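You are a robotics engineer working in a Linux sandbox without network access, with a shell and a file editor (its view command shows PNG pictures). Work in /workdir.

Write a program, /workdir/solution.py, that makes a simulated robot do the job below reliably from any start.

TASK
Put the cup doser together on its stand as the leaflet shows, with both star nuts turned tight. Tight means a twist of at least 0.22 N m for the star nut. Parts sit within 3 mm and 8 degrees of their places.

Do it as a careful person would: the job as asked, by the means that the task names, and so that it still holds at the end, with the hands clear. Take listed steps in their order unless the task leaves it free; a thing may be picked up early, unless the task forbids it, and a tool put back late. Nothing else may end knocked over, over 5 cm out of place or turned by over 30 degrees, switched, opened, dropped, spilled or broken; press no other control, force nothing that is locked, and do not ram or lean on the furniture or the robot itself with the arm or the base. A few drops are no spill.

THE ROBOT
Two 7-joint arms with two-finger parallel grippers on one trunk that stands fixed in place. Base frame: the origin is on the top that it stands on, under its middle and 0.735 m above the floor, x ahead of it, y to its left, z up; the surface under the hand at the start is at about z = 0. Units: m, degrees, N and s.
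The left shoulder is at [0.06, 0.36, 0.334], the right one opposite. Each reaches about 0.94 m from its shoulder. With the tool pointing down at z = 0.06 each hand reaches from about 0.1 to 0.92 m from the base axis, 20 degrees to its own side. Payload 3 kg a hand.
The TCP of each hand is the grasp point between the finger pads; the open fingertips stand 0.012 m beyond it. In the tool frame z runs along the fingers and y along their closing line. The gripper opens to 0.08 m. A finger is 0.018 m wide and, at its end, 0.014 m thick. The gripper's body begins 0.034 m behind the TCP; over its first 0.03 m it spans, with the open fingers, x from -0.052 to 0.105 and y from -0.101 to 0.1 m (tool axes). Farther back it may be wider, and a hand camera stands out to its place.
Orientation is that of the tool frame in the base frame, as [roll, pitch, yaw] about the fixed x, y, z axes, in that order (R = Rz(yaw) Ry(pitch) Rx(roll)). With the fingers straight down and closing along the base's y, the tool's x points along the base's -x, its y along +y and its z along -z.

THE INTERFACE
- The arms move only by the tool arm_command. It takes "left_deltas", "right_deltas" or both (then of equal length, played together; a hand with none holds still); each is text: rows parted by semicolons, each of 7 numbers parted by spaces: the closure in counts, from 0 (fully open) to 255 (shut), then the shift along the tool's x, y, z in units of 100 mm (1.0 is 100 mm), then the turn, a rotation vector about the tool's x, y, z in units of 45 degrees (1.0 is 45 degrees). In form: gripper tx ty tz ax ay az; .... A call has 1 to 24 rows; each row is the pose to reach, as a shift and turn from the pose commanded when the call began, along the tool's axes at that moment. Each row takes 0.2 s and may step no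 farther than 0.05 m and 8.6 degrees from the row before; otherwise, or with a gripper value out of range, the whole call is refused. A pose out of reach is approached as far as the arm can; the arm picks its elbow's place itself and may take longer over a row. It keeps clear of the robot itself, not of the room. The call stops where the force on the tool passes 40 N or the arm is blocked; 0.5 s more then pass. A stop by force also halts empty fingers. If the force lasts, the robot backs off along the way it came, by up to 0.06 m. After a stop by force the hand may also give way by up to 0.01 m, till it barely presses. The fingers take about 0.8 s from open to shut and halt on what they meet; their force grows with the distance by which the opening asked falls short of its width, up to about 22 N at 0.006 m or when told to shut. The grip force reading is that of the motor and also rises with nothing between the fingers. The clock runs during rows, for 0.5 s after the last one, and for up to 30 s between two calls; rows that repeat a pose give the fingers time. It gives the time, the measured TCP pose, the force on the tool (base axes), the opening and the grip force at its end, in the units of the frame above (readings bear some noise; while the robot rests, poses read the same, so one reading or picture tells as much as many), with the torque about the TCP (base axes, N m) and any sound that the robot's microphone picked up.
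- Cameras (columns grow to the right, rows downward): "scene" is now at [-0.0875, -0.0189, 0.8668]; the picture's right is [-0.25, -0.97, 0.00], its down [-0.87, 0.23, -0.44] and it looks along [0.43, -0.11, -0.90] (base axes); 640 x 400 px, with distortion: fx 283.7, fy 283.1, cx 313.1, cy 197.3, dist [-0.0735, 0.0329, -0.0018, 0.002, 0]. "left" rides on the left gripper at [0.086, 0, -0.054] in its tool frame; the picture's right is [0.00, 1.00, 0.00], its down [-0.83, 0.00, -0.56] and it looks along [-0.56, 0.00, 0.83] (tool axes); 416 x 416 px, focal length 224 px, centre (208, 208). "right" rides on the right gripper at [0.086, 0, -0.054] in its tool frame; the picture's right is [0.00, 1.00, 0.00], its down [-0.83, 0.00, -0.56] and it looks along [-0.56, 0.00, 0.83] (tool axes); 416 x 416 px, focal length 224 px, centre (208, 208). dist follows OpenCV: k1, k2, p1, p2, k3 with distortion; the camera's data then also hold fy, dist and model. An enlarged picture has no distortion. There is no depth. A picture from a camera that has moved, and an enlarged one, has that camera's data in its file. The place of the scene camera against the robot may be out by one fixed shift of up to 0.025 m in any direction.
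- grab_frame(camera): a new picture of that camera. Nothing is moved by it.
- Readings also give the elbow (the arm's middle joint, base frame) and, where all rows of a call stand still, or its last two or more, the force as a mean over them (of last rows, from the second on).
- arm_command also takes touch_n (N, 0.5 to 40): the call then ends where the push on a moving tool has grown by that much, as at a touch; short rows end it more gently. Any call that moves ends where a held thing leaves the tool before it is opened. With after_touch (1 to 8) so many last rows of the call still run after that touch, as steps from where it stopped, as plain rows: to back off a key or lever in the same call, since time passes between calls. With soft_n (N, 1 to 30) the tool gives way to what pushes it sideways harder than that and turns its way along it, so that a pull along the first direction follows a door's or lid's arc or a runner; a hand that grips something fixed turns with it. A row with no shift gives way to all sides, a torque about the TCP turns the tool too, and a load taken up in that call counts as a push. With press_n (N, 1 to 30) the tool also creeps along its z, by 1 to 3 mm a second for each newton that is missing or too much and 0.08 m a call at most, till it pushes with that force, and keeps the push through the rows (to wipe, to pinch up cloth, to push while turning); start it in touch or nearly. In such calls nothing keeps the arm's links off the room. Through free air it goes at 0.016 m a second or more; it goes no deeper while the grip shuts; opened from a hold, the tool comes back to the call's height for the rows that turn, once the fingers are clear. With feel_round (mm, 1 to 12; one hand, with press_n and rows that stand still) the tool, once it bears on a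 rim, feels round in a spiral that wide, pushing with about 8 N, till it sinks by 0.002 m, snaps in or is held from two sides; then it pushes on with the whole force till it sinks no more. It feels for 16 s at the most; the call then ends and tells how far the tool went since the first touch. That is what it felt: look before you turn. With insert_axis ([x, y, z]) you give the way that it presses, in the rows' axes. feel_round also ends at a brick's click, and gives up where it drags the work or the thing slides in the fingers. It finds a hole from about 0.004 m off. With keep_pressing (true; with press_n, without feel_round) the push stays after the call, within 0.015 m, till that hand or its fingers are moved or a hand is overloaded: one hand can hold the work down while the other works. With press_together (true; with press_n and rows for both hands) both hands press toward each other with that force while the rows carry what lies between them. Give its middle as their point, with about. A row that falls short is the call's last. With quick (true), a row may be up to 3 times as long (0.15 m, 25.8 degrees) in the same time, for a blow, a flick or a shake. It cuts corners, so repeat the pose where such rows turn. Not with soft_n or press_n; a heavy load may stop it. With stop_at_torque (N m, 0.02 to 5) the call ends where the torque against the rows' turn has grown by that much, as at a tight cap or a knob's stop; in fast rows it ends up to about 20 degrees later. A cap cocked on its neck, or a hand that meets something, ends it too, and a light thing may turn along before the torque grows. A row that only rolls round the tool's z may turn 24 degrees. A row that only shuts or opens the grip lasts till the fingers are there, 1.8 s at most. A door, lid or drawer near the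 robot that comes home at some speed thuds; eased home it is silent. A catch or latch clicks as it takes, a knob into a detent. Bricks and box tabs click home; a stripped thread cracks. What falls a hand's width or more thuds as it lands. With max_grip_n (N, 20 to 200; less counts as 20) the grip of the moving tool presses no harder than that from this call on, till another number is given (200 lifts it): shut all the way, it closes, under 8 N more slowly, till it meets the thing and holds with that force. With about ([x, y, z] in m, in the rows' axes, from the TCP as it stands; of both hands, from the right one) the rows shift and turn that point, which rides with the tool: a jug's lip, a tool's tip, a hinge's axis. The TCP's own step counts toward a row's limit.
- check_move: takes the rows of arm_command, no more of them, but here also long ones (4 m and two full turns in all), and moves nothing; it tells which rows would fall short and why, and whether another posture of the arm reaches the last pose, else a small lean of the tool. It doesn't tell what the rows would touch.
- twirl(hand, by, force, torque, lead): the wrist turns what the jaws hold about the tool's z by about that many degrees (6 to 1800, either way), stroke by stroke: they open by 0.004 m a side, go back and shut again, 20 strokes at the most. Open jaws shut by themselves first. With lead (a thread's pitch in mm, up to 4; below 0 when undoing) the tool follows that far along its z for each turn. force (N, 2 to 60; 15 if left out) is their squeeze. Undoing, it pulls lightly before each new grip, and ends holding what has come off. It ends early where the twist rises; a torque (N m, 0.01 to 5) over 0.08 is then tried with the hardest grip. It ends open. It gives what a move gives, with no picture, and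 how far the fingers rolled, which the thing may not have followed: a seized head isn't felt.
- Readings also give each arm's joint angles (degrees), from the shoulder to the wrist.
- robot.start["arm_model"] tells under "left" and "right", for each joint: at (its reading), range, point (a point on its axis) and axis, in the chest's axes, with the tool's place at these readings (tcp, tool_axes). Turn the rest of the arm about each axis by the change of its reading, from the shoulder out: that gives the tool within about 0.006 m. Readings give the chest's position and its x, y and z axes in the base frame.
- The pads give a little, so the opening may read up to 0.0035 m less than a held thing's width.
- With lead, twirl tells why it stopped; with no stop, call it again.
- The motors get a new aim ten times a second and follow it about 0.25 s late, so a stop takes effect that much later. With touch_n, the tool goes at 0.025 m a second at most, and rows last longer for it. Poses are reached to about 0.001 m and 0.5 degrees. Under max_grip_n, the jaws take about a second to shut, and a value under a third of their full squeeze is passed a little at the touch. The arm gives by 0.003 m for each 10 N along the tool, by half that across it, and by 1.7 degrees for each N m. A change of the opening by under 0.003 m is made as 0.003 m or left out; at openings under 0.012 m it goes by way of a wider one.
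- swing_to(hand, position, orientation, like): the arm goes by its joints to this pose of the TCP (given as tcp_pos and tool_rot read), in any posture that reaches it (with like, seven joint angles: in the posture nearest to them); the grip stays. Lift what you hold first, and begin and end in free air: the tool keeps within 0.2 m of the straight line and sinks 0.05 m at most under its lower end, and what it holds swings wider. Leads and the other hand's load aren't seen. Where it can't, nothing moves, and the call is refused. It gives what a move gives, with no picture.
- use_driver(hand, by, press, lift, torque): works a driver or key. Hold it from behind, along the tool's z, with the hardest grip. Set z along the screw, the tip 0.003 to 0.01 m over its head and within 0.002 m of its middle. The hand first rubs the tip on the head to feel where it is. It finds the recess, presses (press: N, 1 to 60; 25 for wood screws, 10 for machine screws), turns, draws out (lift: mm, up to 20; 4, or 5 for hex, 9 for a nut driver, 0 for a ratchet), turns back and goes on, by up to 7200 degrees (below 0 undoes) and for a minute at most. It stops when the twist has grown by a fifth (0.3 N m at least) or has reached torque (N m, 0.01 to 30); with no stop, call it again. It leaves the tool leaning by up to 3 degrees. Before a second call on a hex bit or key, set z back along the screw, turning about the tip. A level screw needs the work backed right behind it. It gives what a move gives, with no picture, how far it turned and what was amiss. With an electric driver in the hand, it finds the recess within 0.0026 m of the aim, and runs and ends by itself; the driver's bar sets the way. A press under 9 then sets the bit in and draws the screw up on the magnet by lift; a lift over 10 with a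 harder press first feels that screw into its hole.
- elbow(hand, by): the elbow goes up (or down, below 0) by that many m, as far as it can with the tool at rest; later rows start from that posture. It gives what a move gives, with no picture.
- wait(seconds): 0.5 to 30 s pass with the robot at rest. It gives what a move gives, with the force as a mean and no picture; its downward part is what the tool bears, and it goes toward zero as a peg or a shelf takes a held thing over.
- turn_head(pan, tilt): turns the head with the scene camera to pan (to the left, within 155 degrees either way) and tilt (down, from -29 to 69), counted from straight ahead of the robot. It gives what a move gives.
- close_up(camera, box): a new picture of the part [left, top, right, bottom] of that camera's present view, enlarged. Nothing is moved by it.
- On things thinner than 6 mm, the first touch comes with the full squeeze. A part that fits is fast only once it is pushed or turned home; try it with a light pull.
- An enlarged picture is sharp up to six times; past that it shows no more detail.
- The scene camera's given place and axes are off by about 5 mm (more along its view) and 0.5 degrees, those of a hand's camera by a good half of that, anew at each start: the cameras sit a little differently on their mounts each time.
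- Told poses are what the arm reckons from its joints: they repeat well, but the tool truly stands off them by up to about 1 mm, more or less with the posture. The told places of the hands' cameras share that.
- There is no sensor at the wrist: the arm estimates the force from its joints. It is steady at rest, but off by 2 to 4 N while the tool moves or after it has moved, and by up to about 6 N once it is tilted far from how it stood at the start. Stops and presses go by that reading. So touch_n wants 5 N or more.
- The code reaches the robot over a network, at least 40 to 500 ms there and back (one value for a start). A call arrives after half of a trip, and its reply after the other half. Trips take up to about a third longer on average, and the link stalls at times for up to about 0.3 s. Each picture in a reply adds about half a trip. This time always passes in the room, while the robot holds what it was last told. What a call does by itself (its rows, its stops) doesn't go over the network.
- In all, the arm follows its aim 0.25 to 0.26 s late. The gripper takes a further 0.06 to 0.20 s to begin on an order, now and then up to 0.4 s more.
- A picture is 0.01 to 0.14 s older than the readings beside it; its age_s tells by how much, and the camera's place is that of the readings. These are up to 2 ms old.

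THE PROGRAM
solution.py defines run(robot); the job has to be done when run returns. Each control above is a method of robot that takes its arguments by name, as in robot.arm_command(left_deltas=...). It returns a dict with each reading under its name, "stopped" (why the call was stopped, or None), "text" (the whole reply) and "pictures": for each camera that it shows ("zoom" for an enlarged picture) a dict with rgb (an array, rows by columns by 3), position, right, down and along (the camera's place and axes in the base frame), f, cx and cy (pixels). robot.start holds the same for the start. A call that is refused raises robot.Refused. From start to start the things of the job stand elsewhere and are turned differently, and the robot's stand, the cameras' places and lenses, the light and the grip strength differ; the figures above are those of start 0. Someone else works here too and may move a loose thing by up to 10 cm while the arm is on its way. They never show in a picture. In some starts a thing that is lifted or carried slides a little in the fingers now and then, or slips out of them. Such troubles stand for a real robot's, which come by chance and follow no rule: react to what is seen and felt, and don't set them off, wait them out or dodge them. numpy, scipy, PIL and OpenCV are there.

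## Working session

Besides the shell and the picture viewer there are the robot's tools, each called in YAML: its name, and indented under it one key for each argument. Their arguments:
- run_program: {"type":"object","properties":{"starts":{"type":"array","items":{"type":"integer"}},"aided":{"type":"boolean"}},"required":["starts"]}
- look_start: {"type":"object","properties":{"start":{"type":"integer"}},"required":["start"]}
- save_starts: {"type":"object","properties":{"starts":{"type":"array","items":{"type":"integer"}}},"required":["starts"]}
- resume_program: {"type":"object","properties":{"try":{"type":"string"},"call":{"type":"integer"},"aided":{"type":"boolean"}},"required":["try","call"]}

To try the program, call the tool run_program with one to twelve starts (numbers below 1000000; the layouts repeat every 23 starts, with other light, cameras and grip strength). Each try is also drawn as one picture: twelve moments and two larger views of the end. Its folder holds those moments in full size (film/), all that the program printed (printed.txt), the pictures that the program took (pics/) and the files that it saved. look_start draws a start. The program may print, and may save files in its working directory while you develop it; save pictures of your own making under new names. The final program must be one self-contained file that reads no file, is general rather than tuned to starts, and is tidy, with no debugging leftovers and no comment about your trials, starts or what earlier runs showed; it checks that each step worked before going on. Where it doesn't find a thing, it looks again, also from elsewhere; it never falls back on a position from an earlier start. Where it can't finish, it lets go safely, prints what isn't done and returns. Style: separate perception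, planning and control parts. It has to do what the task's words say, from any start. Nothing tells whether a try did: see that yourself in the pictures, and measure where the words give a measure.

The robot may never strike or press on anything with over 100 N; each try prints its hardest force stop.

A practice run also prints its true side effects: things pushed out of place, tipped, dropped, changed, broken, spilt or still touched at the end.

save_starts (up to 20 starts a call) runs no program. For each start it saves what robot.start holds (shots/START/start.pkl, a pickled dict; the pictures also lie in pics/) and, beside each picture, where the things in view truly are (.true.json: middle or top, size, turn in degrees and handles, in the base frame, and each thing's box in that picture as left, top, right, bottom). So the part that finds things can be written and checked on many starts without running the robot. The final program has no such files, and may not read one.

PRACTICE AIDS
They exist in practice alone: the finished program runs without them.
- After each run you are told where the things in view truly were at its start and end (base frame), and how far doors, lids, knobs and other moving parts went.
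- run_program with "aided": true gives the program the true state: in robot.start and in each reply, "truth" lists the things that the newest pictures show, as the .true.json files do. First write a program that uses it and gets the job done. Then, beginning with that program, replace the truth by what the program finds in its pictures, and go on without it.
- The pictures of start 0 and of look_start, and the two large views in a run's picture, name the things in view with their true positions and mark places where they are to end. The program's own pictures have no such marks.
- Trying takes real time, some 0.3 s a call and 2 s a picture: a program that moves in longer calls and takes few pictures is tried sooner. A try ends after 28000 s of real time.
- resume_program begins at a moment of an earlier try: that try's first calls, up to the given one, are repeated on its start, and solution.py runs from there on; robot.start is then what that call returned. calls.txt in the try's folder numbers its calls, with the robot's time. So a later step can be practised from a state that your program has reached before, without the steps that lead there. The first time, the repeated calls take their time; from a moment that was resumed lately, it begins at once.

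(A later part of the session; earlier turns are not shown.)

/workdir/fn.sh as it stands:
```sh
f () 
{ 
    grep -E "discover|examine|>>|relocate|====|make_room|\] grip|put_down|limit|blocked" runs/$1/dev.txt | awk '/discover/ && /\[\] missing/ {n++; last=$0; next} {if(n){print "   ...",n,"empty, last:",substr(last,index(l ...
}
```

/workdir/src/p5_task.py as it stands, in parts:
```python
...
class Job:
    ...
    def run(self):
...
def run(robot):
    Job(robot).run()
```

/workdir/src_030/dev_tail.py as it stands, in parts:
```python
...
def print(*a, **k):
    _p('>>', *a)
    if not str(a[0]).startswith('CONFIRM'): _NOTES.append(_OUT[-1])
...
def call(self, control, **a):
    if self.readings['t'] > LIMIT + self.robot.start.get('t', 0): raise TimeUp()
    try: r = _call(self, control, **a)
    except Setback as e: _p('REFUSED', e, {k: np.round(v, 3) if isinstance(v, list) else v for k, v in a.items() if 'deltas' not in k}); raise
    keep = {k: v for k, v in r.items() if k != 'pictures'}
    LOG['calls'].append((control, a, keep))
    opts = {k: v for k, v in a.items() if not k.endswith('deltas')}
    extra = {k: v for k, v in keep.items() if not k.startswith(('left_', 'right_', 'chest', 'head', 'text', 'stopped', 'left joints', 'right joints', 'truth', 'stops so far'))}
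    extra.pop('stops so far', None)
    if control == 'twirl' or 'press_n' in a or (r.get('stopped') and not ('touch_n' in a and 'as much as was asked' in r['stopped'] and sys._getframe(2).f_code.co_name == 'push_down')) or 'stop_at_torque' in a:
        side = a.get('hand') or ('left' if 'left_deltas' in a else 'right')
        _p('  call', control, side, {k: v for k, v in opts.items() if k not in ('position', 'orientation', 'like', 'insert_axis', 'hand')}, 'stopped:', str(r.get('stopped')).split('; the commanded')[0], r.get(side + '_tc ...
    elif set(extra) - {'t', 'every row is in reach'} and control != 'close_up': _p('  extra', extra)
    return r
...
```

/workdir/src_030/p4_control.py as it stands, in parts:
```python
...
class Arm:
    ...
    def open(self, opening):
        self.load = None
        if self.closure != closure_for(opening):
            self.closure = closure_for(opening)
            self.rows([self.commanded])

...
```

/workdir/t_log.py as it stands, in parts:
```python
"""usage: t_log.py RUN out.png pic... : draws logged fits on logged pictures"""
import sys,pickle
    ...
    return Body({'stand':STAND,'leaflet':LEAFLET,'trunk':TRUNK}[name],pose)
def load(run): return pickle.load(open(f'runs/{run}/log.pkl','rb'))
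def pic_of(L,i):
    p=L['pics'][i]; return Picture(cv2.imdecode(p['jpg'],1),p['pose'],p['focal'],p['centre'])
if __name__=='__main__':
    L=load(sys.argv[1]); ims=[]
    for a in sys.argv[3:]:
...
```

View /workdir/v.png

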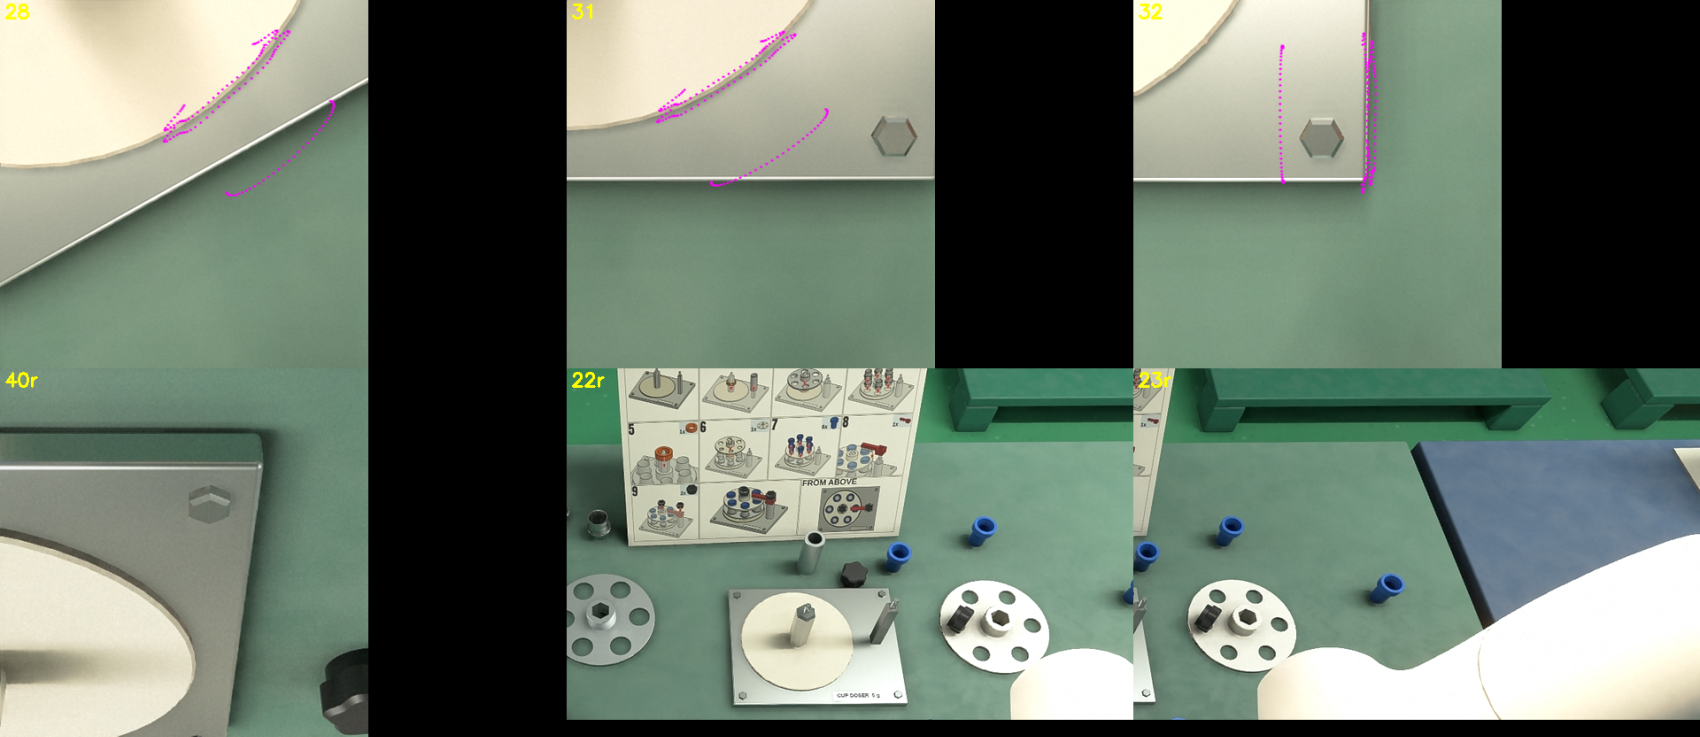

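```bash
cd /workdir && . ./fn.sh; f 030_start232 | sed -n '/==== 8 /,$p' | cut -c1-190 | head -42; echo ======; f 030_start236 | grep -E "nut|>>" | cut -c1-130 | awk '!s[substr($0,index($0," "),42)]++' | head -36
```

```text
[495] fit_part ==== 8 dosing cup t=975.6
[495] relocate dosing cup [0.163, 0.209] lean 99 t=975.6
[501] grip right dosing cup [0.162, 0.21] lean 99 cost 54.2 tilt 0
[505]   call arm_command right {} stopped: stopped in row 1 (right hand): the force on the tool passed its limit at 40 N (the readings are from after 
   ... 2 empty, last: missing ['dosing cup'] cpu 8
[509] >> Trying again: the dosing cup is no longer where it was.
[509] fit_part ==== 8 dosing cup t=998.6
   ... 1 empty, last: missing ['dosing cup', 'cup liner'] cpu 10
[525] examine dosing cup [0.44, -0.991] lean 99 t=1028.7
[529] examine dosing cup [0.291, 0.489] lean 99 t=1067.2
[539]   discover p107 3 ['dosing cup [0.44, -0.991] lean 99', 'dosing cup [0.291, 0.489] lean 99'] missing ['dosing cup', 'cup liner'] cpu 154
[557] examine cup liner [0.245, -0.551] t=1113.8
[562]   discover p117 1 ['cup liner [0.245, -0.551]'] missing ['dosing cup'] cpu 2
   ... 2 empty, last: missing ['dosing cup'] cpu 1
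[568] examine dosing cup [-0.008, 0.458] lean 99 t=1150.8
[568]   discover p119 3 ['dosing cup [-0.008, 0.458] lean 99'] missing [] cpu 6
[568] make_room dosing cup [-0.008, 0.458] lean 99 t=1150.8
[568] examine dosing cup [-0.008, 0.458] lean 99 t=1150.8
[568] >> Trying again: the dosing cup cannot be gripped where it lies.
[568] fit_part ==== 8 dosing cup t=1150.8
[568] make_room dosing cup [-0.008, 0.458] lean 99 t=1150.8
[568] examine dosing cup [-0.008, 0.458] lean 99 t=1150.8
[568] >> Trying again: the dosing cup cannot be gripped where it lies.
[568] fit_part ==== 8 dosing cup t=1150.8
[568] make_room dosing cup [-0.008, 0.458] lean 99 t=1150.8
[568] examine dosing cup [-0.008, 0.458] lean 99 t=1150.8
[568] >> Trying again: the dosing cup cannot be gripped where it lies.
[568] fit_part ==== 8 dosing cup t=1150.8
[568] make_room dosing cup [-0.008, 0.458] lean 99 t=1150.8
[568] examine dosing cup [-0.008, 0.458] lean 99 t=1150.8
[568] >> Trying again: the dosing cup cannot be gripped where it lies.
[568] fit_part ==== 8 dosing cup t=1150.8
[568] make_room dosing cup [-0.008, 0.458] lean 99 t=1150.8
[568] examine dosing cup [-0.008, 0.458] lean 99 t=1150.8
[568] >> Trying again: the dosing cup cannot be gripped where it lies.
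[568] fit_part ==== 8 dosing cup t=1150.8
[568] make_room dosing cup [-0.008, 0.458] lean 99 t=1150.8
[568] examine dosing cup [-0.008, 0.458] lean 99 t=1150.8
[568] >> Trying again: the dosing cup cannot be gripped where it lies.
[568] fit_part ==== 8 dosing cup t=1150.8
[568] make_room dosing cup [-0.008, 0.458] lean 99 t=1150.8
[568] examine dosing cup [-0.008, 0.458] lean 99 t=1150.8
======
[246] >> Trying again: the dosing cup is no longer where it was.
[376] >> Trying again: the dosing cup slipped out of the fingers.
[894] fit_part ==== 18 star nut t=1407.0
[899] grip right star nut [0.136, 0.055] cost 5.4 tilt 0
[904] >> Trying again: the star nut slipped out of the fingers.
[905] fit_part ==== 18 star nut t=1426.4
   ... 1 empty, last: missing ['star nut'] cpu 5
[919] examine star nut [0.375, 0.096] lean 90 t=1439.5
[925] examine star nut [0.091, 0.022] lean 180 t=1478.0
[929]   discover p160 3 ['star nut [0.375, 0.096] lean 90', 'star nut [0.091, 0.022] lean 180'] missing [] cpu 100
[935] grip left star nut [0.227, 0.043] cost 8.8 tilt 0
[960] fit_part ==== 19 star nut t=1702.0
[960] relocate star nut [0.09, 0.021] lean 180 t=1702.0
[974] grip left star nut [0.091, 0.021] lean 180 cost 61.7 tilt 52
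[979] grip left star nut [0.091, 0.022] lean 180 cost 61.8 tilt 52
[994] >> Trying again: the star nut could not be taken.
[995] fit_part ==== 19 star nut t=1751.7
[995] relocate star nut [0.092, 0.021] lean 180 t=1751.7
[1000] grip left star nut [0.092, 0.022] lean 180 cost 61.6 tilt 52
[1005] grip left star nut [0.092, 0.021] lean 180 cost 61.6 tilt 52
[1021] fit_part ==== 19 star nut t=1790.3
[1047] fit_part ==== 19 star nut t=1829.1
[1047] relocate star nut [0.091, 0.022] lean 180 t=1829.1
[1073] fit_part ==== 19 star nut t=1867.8
[1099] fit_part ==== 19 star nut t=1906.6
[1099] relocate star nut [0.092, 0.022] lean 180 t=1906.6
[1125] fit_part ==== 19 star nut t=1945.1
[1151] fit_part ==== 19 star nut t=1983.2
[1151] relocate star nut [0.091, 0.021] lean 180 t=1983.2
[1176] >> Not finished: the star nut could not be taken. Still to be fitted: star nut.
```

```bash
cd /workdir && sed -n '/^\[495\] relocate/,/^\[509\] >>/p' runs/030_start232/dev.txt | grep -v "swung" | cut -c1-290; echo =====; sed -n '/^\[974\] grip/,/^\[994\] >>/p' runs/030_start236/dev.txt | grep -E "nut|call" | cut -c1-250; echo ====;  . ./fn.sh; f 030_start235 | sed -n '/==== 17 /,$p' | head -12 | cut -c1-160; grep "askew search" runs/030_start235/dev.txt | head -3; grep "^\[50[1-9]\]\|^50[1-9] " runs/030_start232/calls.txt | tr '\n' ';'
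```

```text
[495] relocate dosing cup [0.163, 0.209] lean 99 t=975.6 real=1593 cpu=288
[501]   locate p103 sight dosing cup sup 0.50 shown 1.00 col 0.00 d [-0.74  0.37 -0.13] r [-0.23  0.49  0.42]
[501]   locate p103 sight dosing cup sup 0.50 shown 1.00 col 0.00 d [-0.74  0.37 -0.14] r [-0.22  0.49  0.42]
[501] grip right dosing cup [0.162, 0.21] lean 99 cost 54.2 tilt 0 q [ 68.3  24.6  11.3 121.1  -8.4  35.2 -28.8] t=982.8 real=1605 cpu=290
[503]   locate p104 sight dosing cup sup 0.55 shown 1.00 col 0.00 d [ 0.84 -0.63  0.26] r [-0.03  0.08 -1.42]
[503]   locate p104 sight dosing cup sup 0.55 shown 1.00 col 0.00 d [ 0.84 -0.63  0.26] r [-0.03  0.08 -1.42]
[505]   call arm_command right {} stopped: stopped in row 1 (right hand): the force on the tool passed its limit at 40 N (the readings are from after the stop) [0.1632, 0.2094, 0.0206] F [1.3, -0.1, 1.9] T [-0.11, -0.03, -0.07] w 0.0222 {'t': 995.1}
[509]   locate p106 sight dosing cup sup 0.02 shown 1.00 col 0.00 d [-0.05  0.1  -0.  ] r [-0.    0.01 -2.51]
[509]   locate p106 sight dosing cup sup 0.02 shown 1.00 col 0.00 d [-0.05  0.1  -0.  ] r [-0.    0.01 -2.51]
[509]   discover [105] 1 [] missing ['dosing cup'] cpu 1
[509]   discover [105] 3 [] missing ['dosing cup'] cpu 8
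[509] >> Trying again: the dosing cup is no longer where it was.
=====
[974] grip left star nut [0.091, 0.021] lean 180 cost 61.7 tilt 52 q [ 48.4  18.6   5.4 140.   40.8  65.9  19.2] t=1716.8 real=2908 cpu=636
[976]   locate p178 sight star nut sup 0.74 shown 1.00 col 1.00 d [0.46 0.37 0.68] r [0.01 0.04 0.78]
[976]   locate p178 sight star nut sup 0.74 shown 1.00 col 1.00 d [0.46 0.37 0.68] r [0.01 0.04 0.78]
[979]   locate p180 sight star nut sup 0.72 shown 1.00 col 1.00 d [-0.68 -0.05  0.5 ] r [-0.03 -0.   -0.76]
[979]   locate p180 sight star nut sup 0.72 shown 1.00 col 1.00 d [-0.68 -0.06  0.48] r [  -0.     -0.01 -120.91]
[979] grip left star nut [0.091, 0.022] lean 180 cost 61.8 tilt 52 q [ 47.4  18.3   6.2 140.4  40.3  65.4  19.5] t=1724.9 real=2915 cpu=639
[981]   locate p181 sight star nut sup 0.73 shown 1.00 col 1.00 d [ 0.64 -0.26  0.81] r [-0.    0.02  0.35]
[981]   locate p181 sight star nut sup 0.74 shown 1.00 col 1.00 d [ 0.63 -0.25  0.8 ] r [0.02 0.05 0.9 ]
[984]   locate p183 sight star nut sup 0.71 shown 1.00 col 1.00 d [-0.34 -0.21  0.48] r [-0.02 -0.   -0.45]
[984]   locate p183 sight star nut sup 0.72 shown 1.00 col 1.00 d [-0.34 -0.21  0.48] r [ -0.01   0.04 179.64]
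[984] grip left star nut [0.091, 0.021] lean 180 cost 61.6 tilt 52 q [ 46.6  18.6   7.  140.1  39.9  65.7  20. ] t=1732.9 real=2922 cpu=641
[986]   locate p184 sight star nut sup 0.75 shown 1.00 col 1.00 d [0.51 0.32 0.76] r [0.01 0.04 0.8 ]
[986]   locate p184 sight star nut sup 0.75 shown 1.00 col 1.00 d [0.51 0.32 0.76] r [0.01 0.04 0.8 ]
[989]   locate p186 sight star nut sup 0.73 shown 1.00 col 1.00 d [-0.61 -0.03  0.47] r [-0.02 -0.   -0.64]
[989]   locate p186 sight star nut sup 0.73 shown 1.00 col 1.00 d [-0.61 -0.03  0.48] r [ -0.02   0.03 179.37]
[989] grip left star nut [0.091, 0.021] lean 180 cost 61.7 tilt 52 q [ 47.7  18.6   5.8 140.1  40.5  65.8  19.2] t=1741.0 real=2930 cpu=643
[991]   locate p187 sight star nut sup 0.74 shown 1.00 col 1.00 d [0.63 0.07 0.71] r [-0.    0.04  0.43]
[991]   locate p187 sight star nut sup 0.74 shown 1.00 col 1.00 d [0.63 0.07 0.71] r [-0.    0.04  0.43]
[994]   locate p189 sight star nut sup 0.74 shown 1.00 col 1.00 d [-0.49 -0.23  0.45] r [-0.03 -0.01 -0.54]
[994]   locate p189 sight star nut sup 0.74 shown 1.00 col 1.00 d [-0.49 -0.23  0.45] r [-0.03 -0.01 -0.54]
[994] >> Trying again: the star nut could not be taken.
====
[1121] fit_part ==== 17 scraper t=2207.7
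[1128] grip left scraper [0.525, 0.316] cost 21.6 tilt 0
[1133] >> Trying again: the scraper slipped out of the fingers.
[1133] fit_part ==== 17 scraper t=2227.0
   ... 30 empty, last: missing ['scraper'] cpu 0
[1272] >> ASKEW 230 scraper [0.544, 0.294] lean 48 z 0.016
[1272] examine scraper [0.544, 0.294] lean 48 t=2470.3
[1282] >> Trying again: no scraper was found.
[1282] fit_part ==== 17 scraper t=2511.9
   ... 28 empty, last: missing ['scraper'] cpu 0
[1422] >> ASKEW 252 scraper [0.543, 0.294] lean 49 z 0.017
[1422] examine scraper [0.543, 0.294] lean 49 t=2761.3
[1272]   askew search 219 ['scraper'] cpu 10
[1272]   askew search 220 ['scraper'] cpu 0
[1272]   askew search 221 ['scraper'] cpu 0
501 984.0 s close_up;502 989.4 s arm_command;503 989.7 s close_up;504 993.6 s arm_command;505 995.1 s arm_command;506 996.5 s arm_command;507 998.6 s arm_command;508 998.9 s close_up;509 999.4 s close_up;
```

```bash
cd /workdir && python3 - <<'EOF'
import pickle,numpy as np
for run,a,b in(('030_start232',503,507),('030_start236',976,979)):
    L=pickle.load(open(f'runs/{run}/log.pkl','rb'))
    for c,args,r in L['calls'][a:b]:
        s='right' if '232' in run else 'left'
        if s+'_tcp_pos' in r: print(run,c,str(args.get(s+'_deltas','')).split(';')[-1][:22],r[s+'_tcp_pos'],'w',r[s+'_width'],'gf',r[s+'_gripper_force'],str(r.get('stopped'))[:60])
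exec(open('t_log.py').read().split("if __name__=='__main__':\n    L")[0])
ims=[]
for run,ids in(('030_start232',(104,105)),('030_start236',(177,178)),('030_start235',(230,234))):
    L=load(run)
    for i in ids:
        im=cv2.resize(pic_of(L,i).rgb,(480,480)); cv2.putText(im,f'{run[-3:]}:{i}',(5,20),0,0.7,(255,255,0),2); ims.append(im)
cv2.imwrite('v.png',np.vstack([np.hstack(ims[0::2]),np.hstack(ims[1::2])])[...,::-1])
EOF
grep "sight scraper" runs/030_start235/dev.txt | tail -2 | cut -c1-130
```

```text
030_start232 arm_command 88 0.00267 -0.00484 0. [0.1635, 0.2093, 0.0193] w 0.0526 gf 0.0 None
030_start232 arm_command 255 0.00000 0.00000 0. [0.1632, 0.2094, 0.0206] w 0.0222 gf 37.4 stopped in row 1 (right hand): the force on the tool passed 
030_start232 arm_command 88 0.00000 0.00000 0.0 [0.1631, 0.2095, 0.0206] w 0.0522 gf 0.1 None
030_start232 arm_command 88 -0.00526 0.01164 -0 [0.1618, 0.21, 0.1148] w 0.0522 gf 0.0 None
030_start236 arm_command 102 -0.00016 -0.00062  [0.1824, 0.0182, 0.088] w 0.049 gf 0.1 None
[1282]   locate p233 sight scraper sup 0.16 shown 1.00 col 0.14 d [ 8.42 12.36  2.91] r [ 4.01 -2.14  1.23]
[1432]   locate p255 sight scraper sup 0.15 shown 1.00 col 0.22 d [-0.08  8.56 -1.52] r [ 0.39 -5.2   1.12]
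```

View /workdir/v.png

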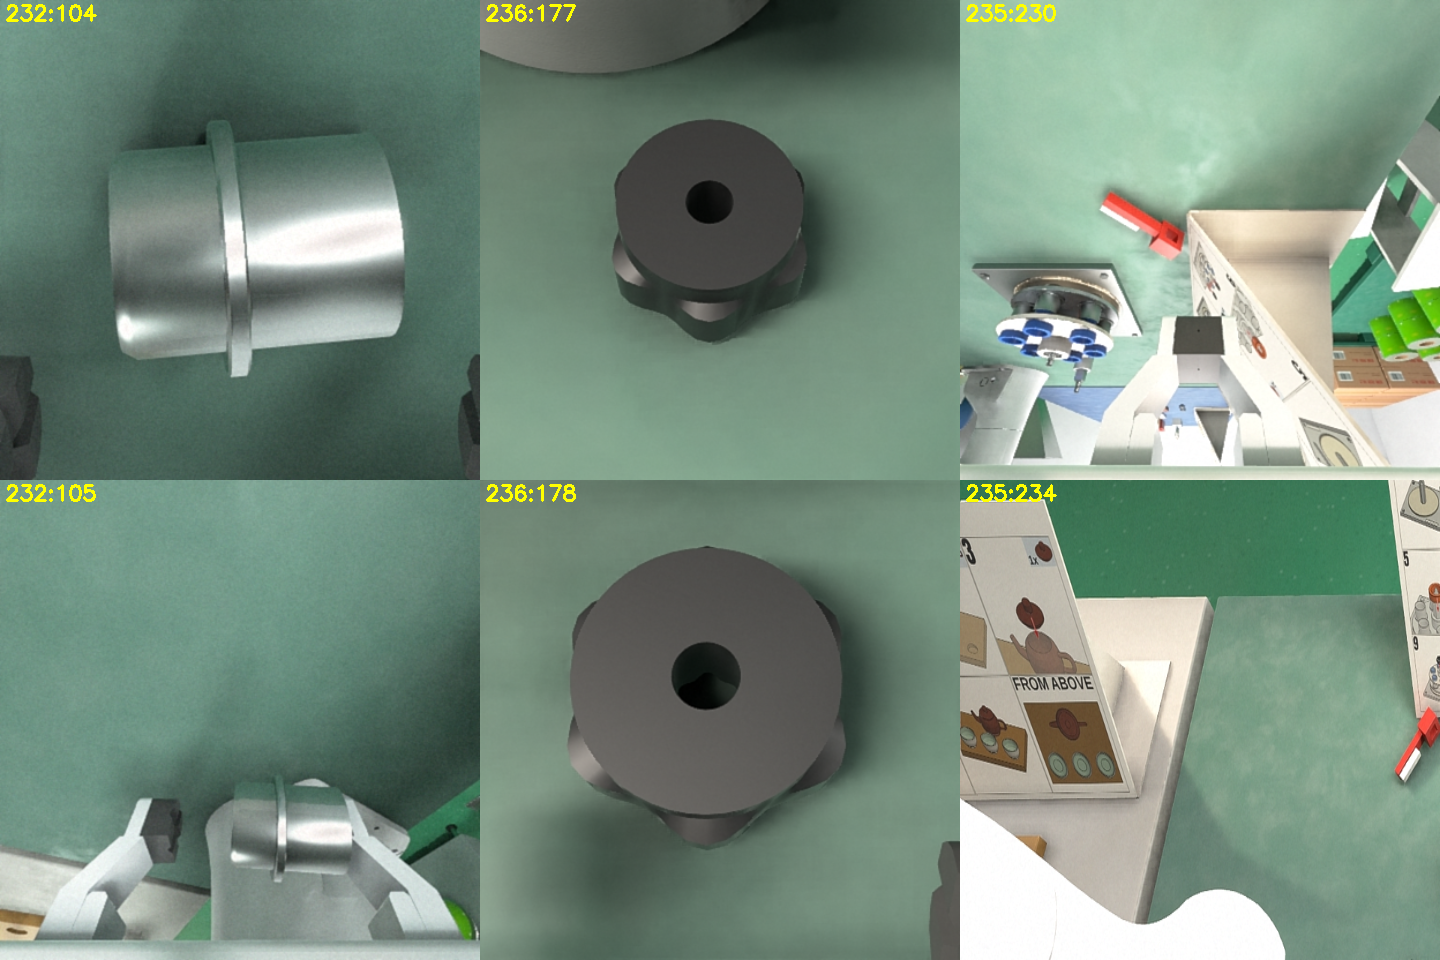

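```bash
cd /workdir; wc -l src/*.py; cat src/p1_geometry.py
```

```text
   148 src/dev_tail.py
   456 src/p1_geometry.py
   549 src/p2_perception.py
   493 src/p3_planning.py
   305 src/p4_control.py
   590 src/p5_task.py
  2541 total
"""Assembles the cup doser on its stand, in the order of the leaflet.

Sections: geometry (poses and measured shapes), perception (edge models matched to
pictures), planning (reach and clearance), control (the arms and the head) and the job itself.
Lengths are in metres and angles in degrees, except that shapes are given in millimetres.
"""
import copy
import functools
import itertools
from dataclasses import dataclass

import cv2
import numpy as np
from scipy.optimize import least_squares
from scipy.spatial import cKDTree
from scipy.spatial.transform import Rotation

MM = 0.001


# --------------------------------------------------------------------------------------
# Geometry
# --------------------------------------------------------------------------------------

def make_pose(position=(0, 0, 0), rotation=np.eye(3)):
    pose = np.eye(4)
    pose[:3, :3], pose[:3, 3] = rotation, position
    return pose


def shift(x=0.0, y=0.0, z=0.0):
    return make_pose((x, y, z))


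def spin(rotation_vector):
    return Rotation.from_rotvec(rotation_vector, degrees=True).as_matrix()


def turn(x=0.0, y=0.0, z=0.0):
    return make_pose(rotation=spin([x, y, z]))


def rotation_vector(pose):
    return Rotation.from_matrix(pose[:3, :3]).as_rotvec(degrees=True)


def inverse(pose):
    return make_pose(-pose[:3, :3].T @ pose[:3, 3], pose[:3, :3].T)


def apply(pose, points):
    return np.asarray(points) @ pose[:3, :3].T + pose[:3, 3]


def heading(pose):
    return np.degrees(np.arctan2(pose[1, 0], pose[0, 0]))


def lean(pose):
    """Angle between a pose's z axis and the vertical."""
    return np.degrees(np.arccos(np.clip(pose[2, 2], -1, 1)))


def lying(pose):
    return 45 < lean(pose) < 135


def bearing(pose):
    """The heading of a pose's z axis if that lies nearly level, otherwise of its x axis."""
    return np.degrees(np.arctan2(*pose[1::-1, 2])) if lying(pose) else heading(pose)


def tipping(direction, angle):
    """The turn that tips the vertical by an angle toward a heading."""
    return turn(z=direction) @ turn(y=angle) @ turn(z=-direction)


def leaning(pose):
    """The turn by which a part that stands on either end is tipped; none for one that lies."""
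    direction = np.degrees(np.arctan2(*pose[1::-1, 2]))
    return np.eye(4) if lying(pose) else tipping(direction, (lean(pose) + 90) % 180 - 90)


def apart(a, b):
    """Distance and angle between two poses."""
    return np.linalg.norm(a[:3, 3] - b[:3, 3]), np.linalg.norm(rotation_vector(inverse(a) @ b))


def close(a, b, distance, angle):
    return all(np.less(apart(a, b), (distance, angle)))


def blend(a, b, share):
    return make_pose(a[:3, 3] + (b[:3, 3] - a[:3, 3]) * share,
                     a[:3, :3] @ spin(rotation_vector(inverse(a) @ b) * share))


def between(a, b, step, angle):
    """Evenly spaced poses after a, up to and including b."""
    count = int(np.ceil(max(*np.divide(apart(a, b), (step, angle)), 1e-6)))
    return [blend(a, b, share) for share in np.arange(1, count + 1) / count]


def at_level(pose, z):
    return shift(z=z - pose[2, 3]) @ pose


def unit(degrees):
    angle = np.radians(degrees)
    return np.stack([np.cos(angle), np.sin(angle)], -1)


def at_height(points, z):
    return np.c_[points, np.broadcast_to(z, len(points))]


def slab_span(start, direction, half):
    """Where lines enter and leave the slab |s| < half."""
    direction = np.where(np.abs(direction) < 1e-9, 1e-9, direction)
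    a, b = (-half - start) / direction, (half - start) / direction
    return np.minimum(a, b), np.maximum(a, b)


class Circle:
    def __init__(self, radius, centre=(0, 0)):
        self.radius, self.centre = radius * MM, np.array(centre) * MM

    def loop(self, spacing):
        """Points along the outline and its directions there."""
        angles = np.linspace(0, 360, max(10, int(2 * np.pi * self.radius / spacing)), endpoint=False)
        return self.centre + self.radius * unit(angles), unit(angles + 90)

    def extremes(self, eye):
        """The places of the upright edges that are seen from an eye."""
        offset = eye[:2] - self.centre
        if np.hypot(*offset) <= self.radius:
            return np.zeros((0, 2))
        spread = np.arccos(self.radius / np.hypot(*offset)) * np.array([1, -1])
        return self.centre + self.radius * unit(np.degrees(np.arctan2(offset[1], offset[0]) + spread))

    def span(self, start, direction, grow):
        start = start - self.centre
        a, b = (direction ** 2).sum(1) + 1e-14, (start * direction).sum(1)
        root = np.sqrt(np.maximum(b * b - a * ((start ** 2).sum(1) - (self.radius + grow) ** 2), 0))
        return (-b - root) / a, (-b + root) / a

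    def distance(self, points):
        return np.hypot(points[:, 0] - self.centre[0], points[:, 1] - self.centre[1]) - self.radius


class Polygon:
    """A convex outline with pairs of parallel sides; the first pair faces along x."""

    def __init__(self, widths, centre=(0, 0)):
        self.halves, self.centre = np.array(widths) * MM / 2, np.array(centre) * MM
        sides = unit(np.arange(2 * len(widths)) * 180 / len(widths))
        self.normals, halves = sides[:len(widths)], np.tile(self.halves, 2)
        self.corners = self.centre + [np.linalg.solve(sides[[i - 1, i]], halves[[i - 1, i]])
                                      for i in range(len(sides))]

    def loop(self, spacing):
        points, directions = [], []
        for a, b in zip(self.corners, np.roll(self.corners, -1, 0)):
            count = max(2, int(np.hypot(*(b - a)) / spacing))
            points.append(a + np.outer((np.arange(count) + 0.5) / count, b - a))
            directions.append(np.tile((b - a) / np.hypot(*(b - a)), (count, 1)))
        return np.vstack(points), np.vstack(directions)

    def extremes(self, eye):
        return self.corners

    def span(self, start, direction, grow):
        enter, leave = slab_span((start - self.centre) @ self.normals.T, direction @ self.normals.T,
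                                 self.halves + grow)
        return enter.max(1), leave.min(1)

    def distance(self, points):
        return (np.abs((points[:, :2] - self.centre) @ self.normals.T) - self.halves).max(1)


def rectangle(x0, x1, y0, y1):
    return Polygon((abs(x1 - x0), abs(y1 - y0)), ((x0 + x1) / 2, (y0 + y1) / 2))


def hexagon(width):
    return Polygon((width,) * 3)


def star(radius, depth, z):
    """Edge points and directions of a six-lobed outline with a lobe along x."""
    angles = np.arange(0, 360, 5.0)
    points = unit(angles) * (radius + depth * np.cos(np.radians(6 * angles)))[:, None] * MM
    directions = np.roll(points, -1, 0) - np.roll(points, 1, 0)
    return at_height(points, z * MM), at_height(directions / np.hypot(*directions.T)[:, None], 0)


class Block:
    """An upright prism with holes through it. `edges` names those that show in pictures."""

    def __init__(self, outline, bottom, top, holes=(), edges='top bottom sides', spacing=1.5):
        self.outline, self.holes, self.edges = outline, holes, edges
        self.bottom, self.top, self.spacing = bottom * MM, top * MM, spacing * MM

    def loops(self):
        for outline in (self.outline, *self.holes):
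            points, directions = outline.loop(self.spacing)
            for name, z in (('top', self.top), ('bottom', self.bottom)):
                if name in self.edges:
                    yield at_height(points, z), at_height(directions, 0)

    def sides(self, eye):
        heights = np.arange(self.bottom + self.spacing, self.top - self.spacing / 2, self.spacing)
        for place in self.outline.extremes(eye) if 'sides' in self.edges else ():
            yield at_height(np.tile(place, (len(heights), 1)), heights), np.tile([0, 0, 1.0], (len(heights), 1))

    def hides(self, points, sight, grow):
        enter, leave = slab_span(points[:, 2] - (self.top + self.bottom) / 2, sight[:, 2],
                                 (self.top - self.bottom) / 2 + grow)
        near, far = self.outline.span(points[:, :2], sight[:, :2], grow)
        enter, leave = np.maximum(np.maximum(enter, near), 0), np.minimum(np.minimum(leave, far), 1)
        hidden = enter < leave
        for hole in self.holes if hidden.any() else ():
            near, far = hole.span(points[:, :2], sight[:, :2], -grow)
            hidden &= (near > enter) | (far < leave)
        return hidden

    def distance(self, points):
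        return np.maximum(self.outline.distance(points),
                          np.maximum(points[:, 2] - self.top, self.bottom - points[:, 2]))

    def surface(self):
        spacing = max(4 * MM, 1.5 * self.spacing)
        rim = np.vstack([self.outline.loop(spacing)[0], getattr(self.outline, 'corners', np.zeros((0, 2)))])
        levels = np.linspace(self.bottom, self.top, int((self.top - self.bottom) / (1.5 * spacing)) + 2)
        face = np.array(list(itertools.product(*(np.arange(a, b, 1.5 * spacing)
                                                 for a, b in zip(rim.min(0), rim.max(0))))))
        return np.vstack([at_height(rim, z) for z in levels]
                         + [at_height(face[self.outline.distance(face) < 0], self.top)])


class Shape:
    """A rigid body made of blocks, with the edges by which it is recognised."""

    def __init__(self, *blocks, loops=()):
        self.blocks = blocks
        self.loops = [loop for block in blocks for loop in block.loops()] + list(loops)
        self.surface = np.vstack([block.surface for block in blocks])
        self.low, self.high = self.surface.min(0), self.surface.max(0)
        self.middle, self.height = (self.low + self.high) / 2, self.high[2]
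        self.radius = np.linalg.norm(self.surface - self.middle, axis=1).max()

    def edges(self, eye):
        lines = self.loops + [side for block in self.blocks for side in block.sides(eye)]
        return np.vstack([points for points, _ in lines]), np.vstack([along for _, along in lines])

    def hides(self, points, eye, grow):
        """Which of the points this shape, thickened by `grow`, hides from the eye."""
        return np.any([block.hides(points, eye - points, grow) for block in self.blocks], axis=0)

    def distance(self, points, limit):
        """How near the points come to this shape (below zero: inside it), up to `limit`."""
        points = points[np.all((points > self.low - limit) & (points < self.high + limit), axis=1)]
        return min(block.distance(points[(points[:, 2] > block.bottom - limit) & (points[:, 2] < block.top + limit)])
                   .min(initial=limit) for block in self.blocks)


def tube(inner, outer, bottom, top, **options):
    return Block(Circle(outer), bottom, top, [Circle(inner)], **options)


def box(x0, x1, y0, y1, bottom, top, edges='', **options):
    return Block(rectangle(x0, x1, y0, y1), bottom, top, edges=edges, **options)


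def disc(hole_radius, hub_radius):
    holes = [Circle(hole_radius, HOLE_CIRCLE / MM * unit(60 * i)) for i in range(6)]
    return Shape(Block(Circle(77.7), 0, 6, holes, edges='top', spacing=3),
                 Block(Circle(hub_radius), 6, 26, [hexagon(24.3)], edges='top sides', spacing=2))


@functools.lru_cache(maxsize=64)
def hand_shape(opening):
    """The gripper with its camera, in the tool frame."""
    half = opening / MM / 2
    fingers = [box(-wide, wide, side * (half + inner), side * (half + outer), back, front)
               for side in (1, -1)
               for wide, inner, outer, back, front in ((9, 0, 14.5, -6, 12), (10, 6, 21, -14, -6),
                                                       (10.5, 11, 26.5, -34, -14))]
    return Shape(*fingers, box(-22, 22, -103, 103, -118, -34, spacing=8), box(-53, -22, -17, 17, -81, -43),
                 box(69, 106, -14, 14, -83, -46), box(22, 69, -8, 8, -98, -70),
                 Block(Circle(47), -290, -95, edges='', spacing=12),
                 box(-35, 35, 0, 90, -162, -118, spacing=12))


HOLE_CIRCLE = 55 * MM
POST = 112 * MM

# The stand's origin is under the shaft, and its x axis points at the post.
STAND = Shape(box(-95, 144.5, -99, 88, 0, 12, edges='top', spacing=4),
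              Block(Circle(79.8), 12, 16, edges='top', spacing=3),
              Block(hexagon(24), 16, 87.5, spacing=2), Block(hexagon(19), 87.5, 91, edges='top'),
              Block(Circle(3.9), 91, 107, edges='sides'),
              Block(Polygon((14, 14), (112, 0)), 12, 100, spacing=2),
              Block(Polygon((10, 10), (112, 0)), 100, 103, edges='top'),
              Block(Circle(3.9, (112, 0)), 103, 119, edges='sides'))

# The leaflet's origin is the middle of its lower edge; its z axis is the printed side.
LEAFLET = Shape(box(0, 305, -210, 210, -4, 0, edges='top', spacing=6))
LEAFLET_SLOPE = turn(y=-63.5)
LEAFLET_PROP = Shape(*(box(0.5 * z, 190 - 0.3 * z, -210, 210, z - 25, z, spacing=10) for z in range(25, 226, 25)))

# The room that is left to whatever stands beside the table. Its x axis points away from the table's edge.
BESIDE = Shape(box(25, 725, -550, 550, 0, 290, spacing=10))


def mast_x(z):
    """Where the mast, which leans back, stands at a height."""
    return -0.13 * (z - 0.11)


def arm_bases(foot, shoulder):
    return [block for y in (-360, 360) for block in (
        Block(Circle(shoulder, (60, y)), 150, 420, edges='', spacing=6),
        Block(Circle(foot, (60, y)), 0, 152, edges='', spacing=5), box(-95, 60, y - foot, y + foot, 0, 152, spacing=5))]


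# The mast and the arms' bases, and the berth that the robot gives the latter when it moves.
TRUNK = Shape(Block(Circle(48), 0, 92, edges='', spacing=4), box(-108, 71, -30, 30, 90, 110, spacing=3),
              *(Block(Circle(22, (mast_x(z * MM) / MM, 0)), z, z + 60, edges='', spacing=6)
                for z in range(110, 660, 60)), *arm_bases(76, 60))
BERTH = Shape(*arm_bases(104, 80))


@dataclass(frozen=True, eq=False)
class Kind:
    """A kind of part. Its origin is the middle of its underside, as it is fitted."""
    name: str
    shape: Shape
    colour: str
    share: float          # the least share of its area that shows this colour
    symmetry: int = 1     # how many turns about z look alike; 0 for a round part
    width: float = 0.0    # across the place where it is gripped
    overlap: float = 0.0  # how far the fingertips reach down past its top
    tumbles: tuple = ()   # the tilts, other than upright, at which it comes to rest
    push_fit: bool = False

    @property
    def steel(self):
        """Bright steel has no colour of its own: it is dark inside, and mirrors the room and the table outside."""
        return self.colour == 'dark'


RING = Kind('thrust ring', Shape(tube(14.5, 21.7, 0, 10)), 'brass', 0.08, 0, 44 * MM, 8 * MM)
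SLEEVE = Kind('post sleeve', Shape(tube(10.25, 14.8, 0, 71, spacing=2)), 'dark', 0.05, 0, 30 * MM, 13 * MM, (90,))
CUP_DISC = Kind('cup disc', disc(15.3, 20.2), 'pale', 0.3, 6, 41 * MM, 11 * MM)
CUP = Kind('dosing cup', Shape(tube(13.7, 15, 0, 38.5), tube(15, 18.4, 14.5, 17)),
           'dark', 0.15, 0, 30 * MM, 12 * MM, (99, 180))
SPACER = Kind('dose spacer', Shape(tube(14.5, 20.8, 0, 14)), 'orange', 0.1, 0, 42 * MM, 9 * MM)
LINER_DISC = Kind('liner disc', disc(12.3, 20.7), 'pale', 0.3, 6, 42 * MM, 13 * MM)
LINER = Kind('cup liner', Shape(tube(10, 12, 1, 30, edges='bottom sides'), tube(10, 11, 0, 1, edges=''),
                                tube(13, 16.9, 30, 40, edges='top sides'), tube(10, 16.9, 30, 31, edges='bottom')),
             'blue', 0.4, 0, 34 * MM, 8 * MM, (80, 180), push_fit=True)
SCRAPER = Kind('scraper', Shape(Block(Polygon((29.7, 29.7)), 0, 20, [Polygon((14.7, 14.7))]),
                                box(-78, -15, -7, 7, 11, 20, edges='top bottom sides', spacing=2.5),
                                box(-76, -33, -3, 3, 0, 11)), 'red', 0.45, 1, 30 * MM, 13 * MM)
NUT = Kind('star nut', Shape(Block(Circle(17), 0, 6, edges='bottom'), Block(Circle(17), 6, 20.5, edges=''),
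                             loops=[star(16.5, 1.5, 22), star(18.5, 1.5, 20)]),
           'grey', 0.6, 6, 35 * MM, 8 * MM, (90, 180))
KINDS = (RING, SLEEVE, CUP_DISC, CUP, SPACER, LINER_DISC, LINER, SCRAPER, NUT)
LOOK_ALIKES = {SLEEVE, CUP, NUT}


@dataclass(frozen=True, eq=False)
class Seat:
    """Where a part belongs: on the stand, or on the disc that `on` names."""
    kind: Kind
    pose: np.ndarray
    depth: float          # how far the part slides on its shaft or in its hole
    on: Kind = None


def holes(kind, on, z, depth):
    return [Seat(kind, shift(*HOLE_CIRCLE * unit(60 * i), z), depth, on) for i in range(6)]


# The leaflet's steps 2 to 9.
SEATS = [Seat(SLEEVE, shift(POST, 0, 12 * MM), 91 * MM), Seat(RING, shift(z=16 * MM), 75 * MM),
         Seat(CUP_DISC, shift(z=26 * MM), 65 * MM),
         *holes(CUP, CUP_DISC, -8.5 * MM, 14.5 * MM),
         Seat(SPACER, shift(z=52 * MM), 39 * MM),
         Seat(LINER_DISC, shift(z=66 * MM), 25 * MM),
         *holes(LINER, LINER_DISC, -24 * MM, 30 * MM),
         Seat(SCRAPER, shift(POST, 0, 83 * MM), 20 * MM),
         Seat(NUT, shift(z=92 * MM), 15 * MM), Seat(NUT, shift(POST, 0, 103 * MM), 16 * MM)]


def last_seat(kind):
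    return next(seat for seat in reversed(SEATS) if seat.kind is kind)


@dataclass(eq=False)
class Body:
    """A shape at a pose; `kind` is given for the doser's parts."""
    shape: Shape
    pose: np.ndarray
    kind: Kind = None

    @property
    def middle(self):
        return apply(self.pose, self.shape.middle)

    @property
    def surface(self):
        return apply(self.pose, self.shape.surface)

    @property
    def lowest(self):
        return self.surface[:, 2].min()

    def moved(self, pose):
        return Body(self.shape, pose, self.kind)


def part_at(kind, pose):
    return Body(kind.shape, pose, kind)


def grounded(kind, pose):
    """A part's pose, raised or lowered until it touches the table."""
    return shift(z=-apply(pose, kind.shape.surface)[:, 2].min()) @ pose


def resting(kind, yaw, tilt):
    """A pose on the table. A nut that lies on its side rests on two of its lobes."""
    return grounded(kind, turn(z=yaw) @ turn(y=tilt) @ turn(z=30 if tilt % 180 else 0))


def nearest_rest(kind, pose):
    return min((0, *kind.tumbles), key=lambda tilt: abs(tilt - lean(pose)))


def over(part, pose):
    """A part with the height and attitude of a pose, above the place where it is."""
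    return part.moved(shift(*(part.middle - apply(pose, part.shape.middle))[:2]) @ pose)


def at_rest(part, level=0.0):
    """A part, put straight in the nearest of the ways in which it can rest on a level."""
    tilt = nearest_rest(part.kind, part.pose)
    yaw = bearing(part.pose) if part.kind.symmetry or tilt % 180 else 0
    return over(part, shift(z=level) @ resting(part.kind, yaw, tilt))


def levelled(body):
    return body.moved(make_pose(body.pose[:3, 3] * (1, 1, 0), spin([0, 0, heading(body.pose)])))
```

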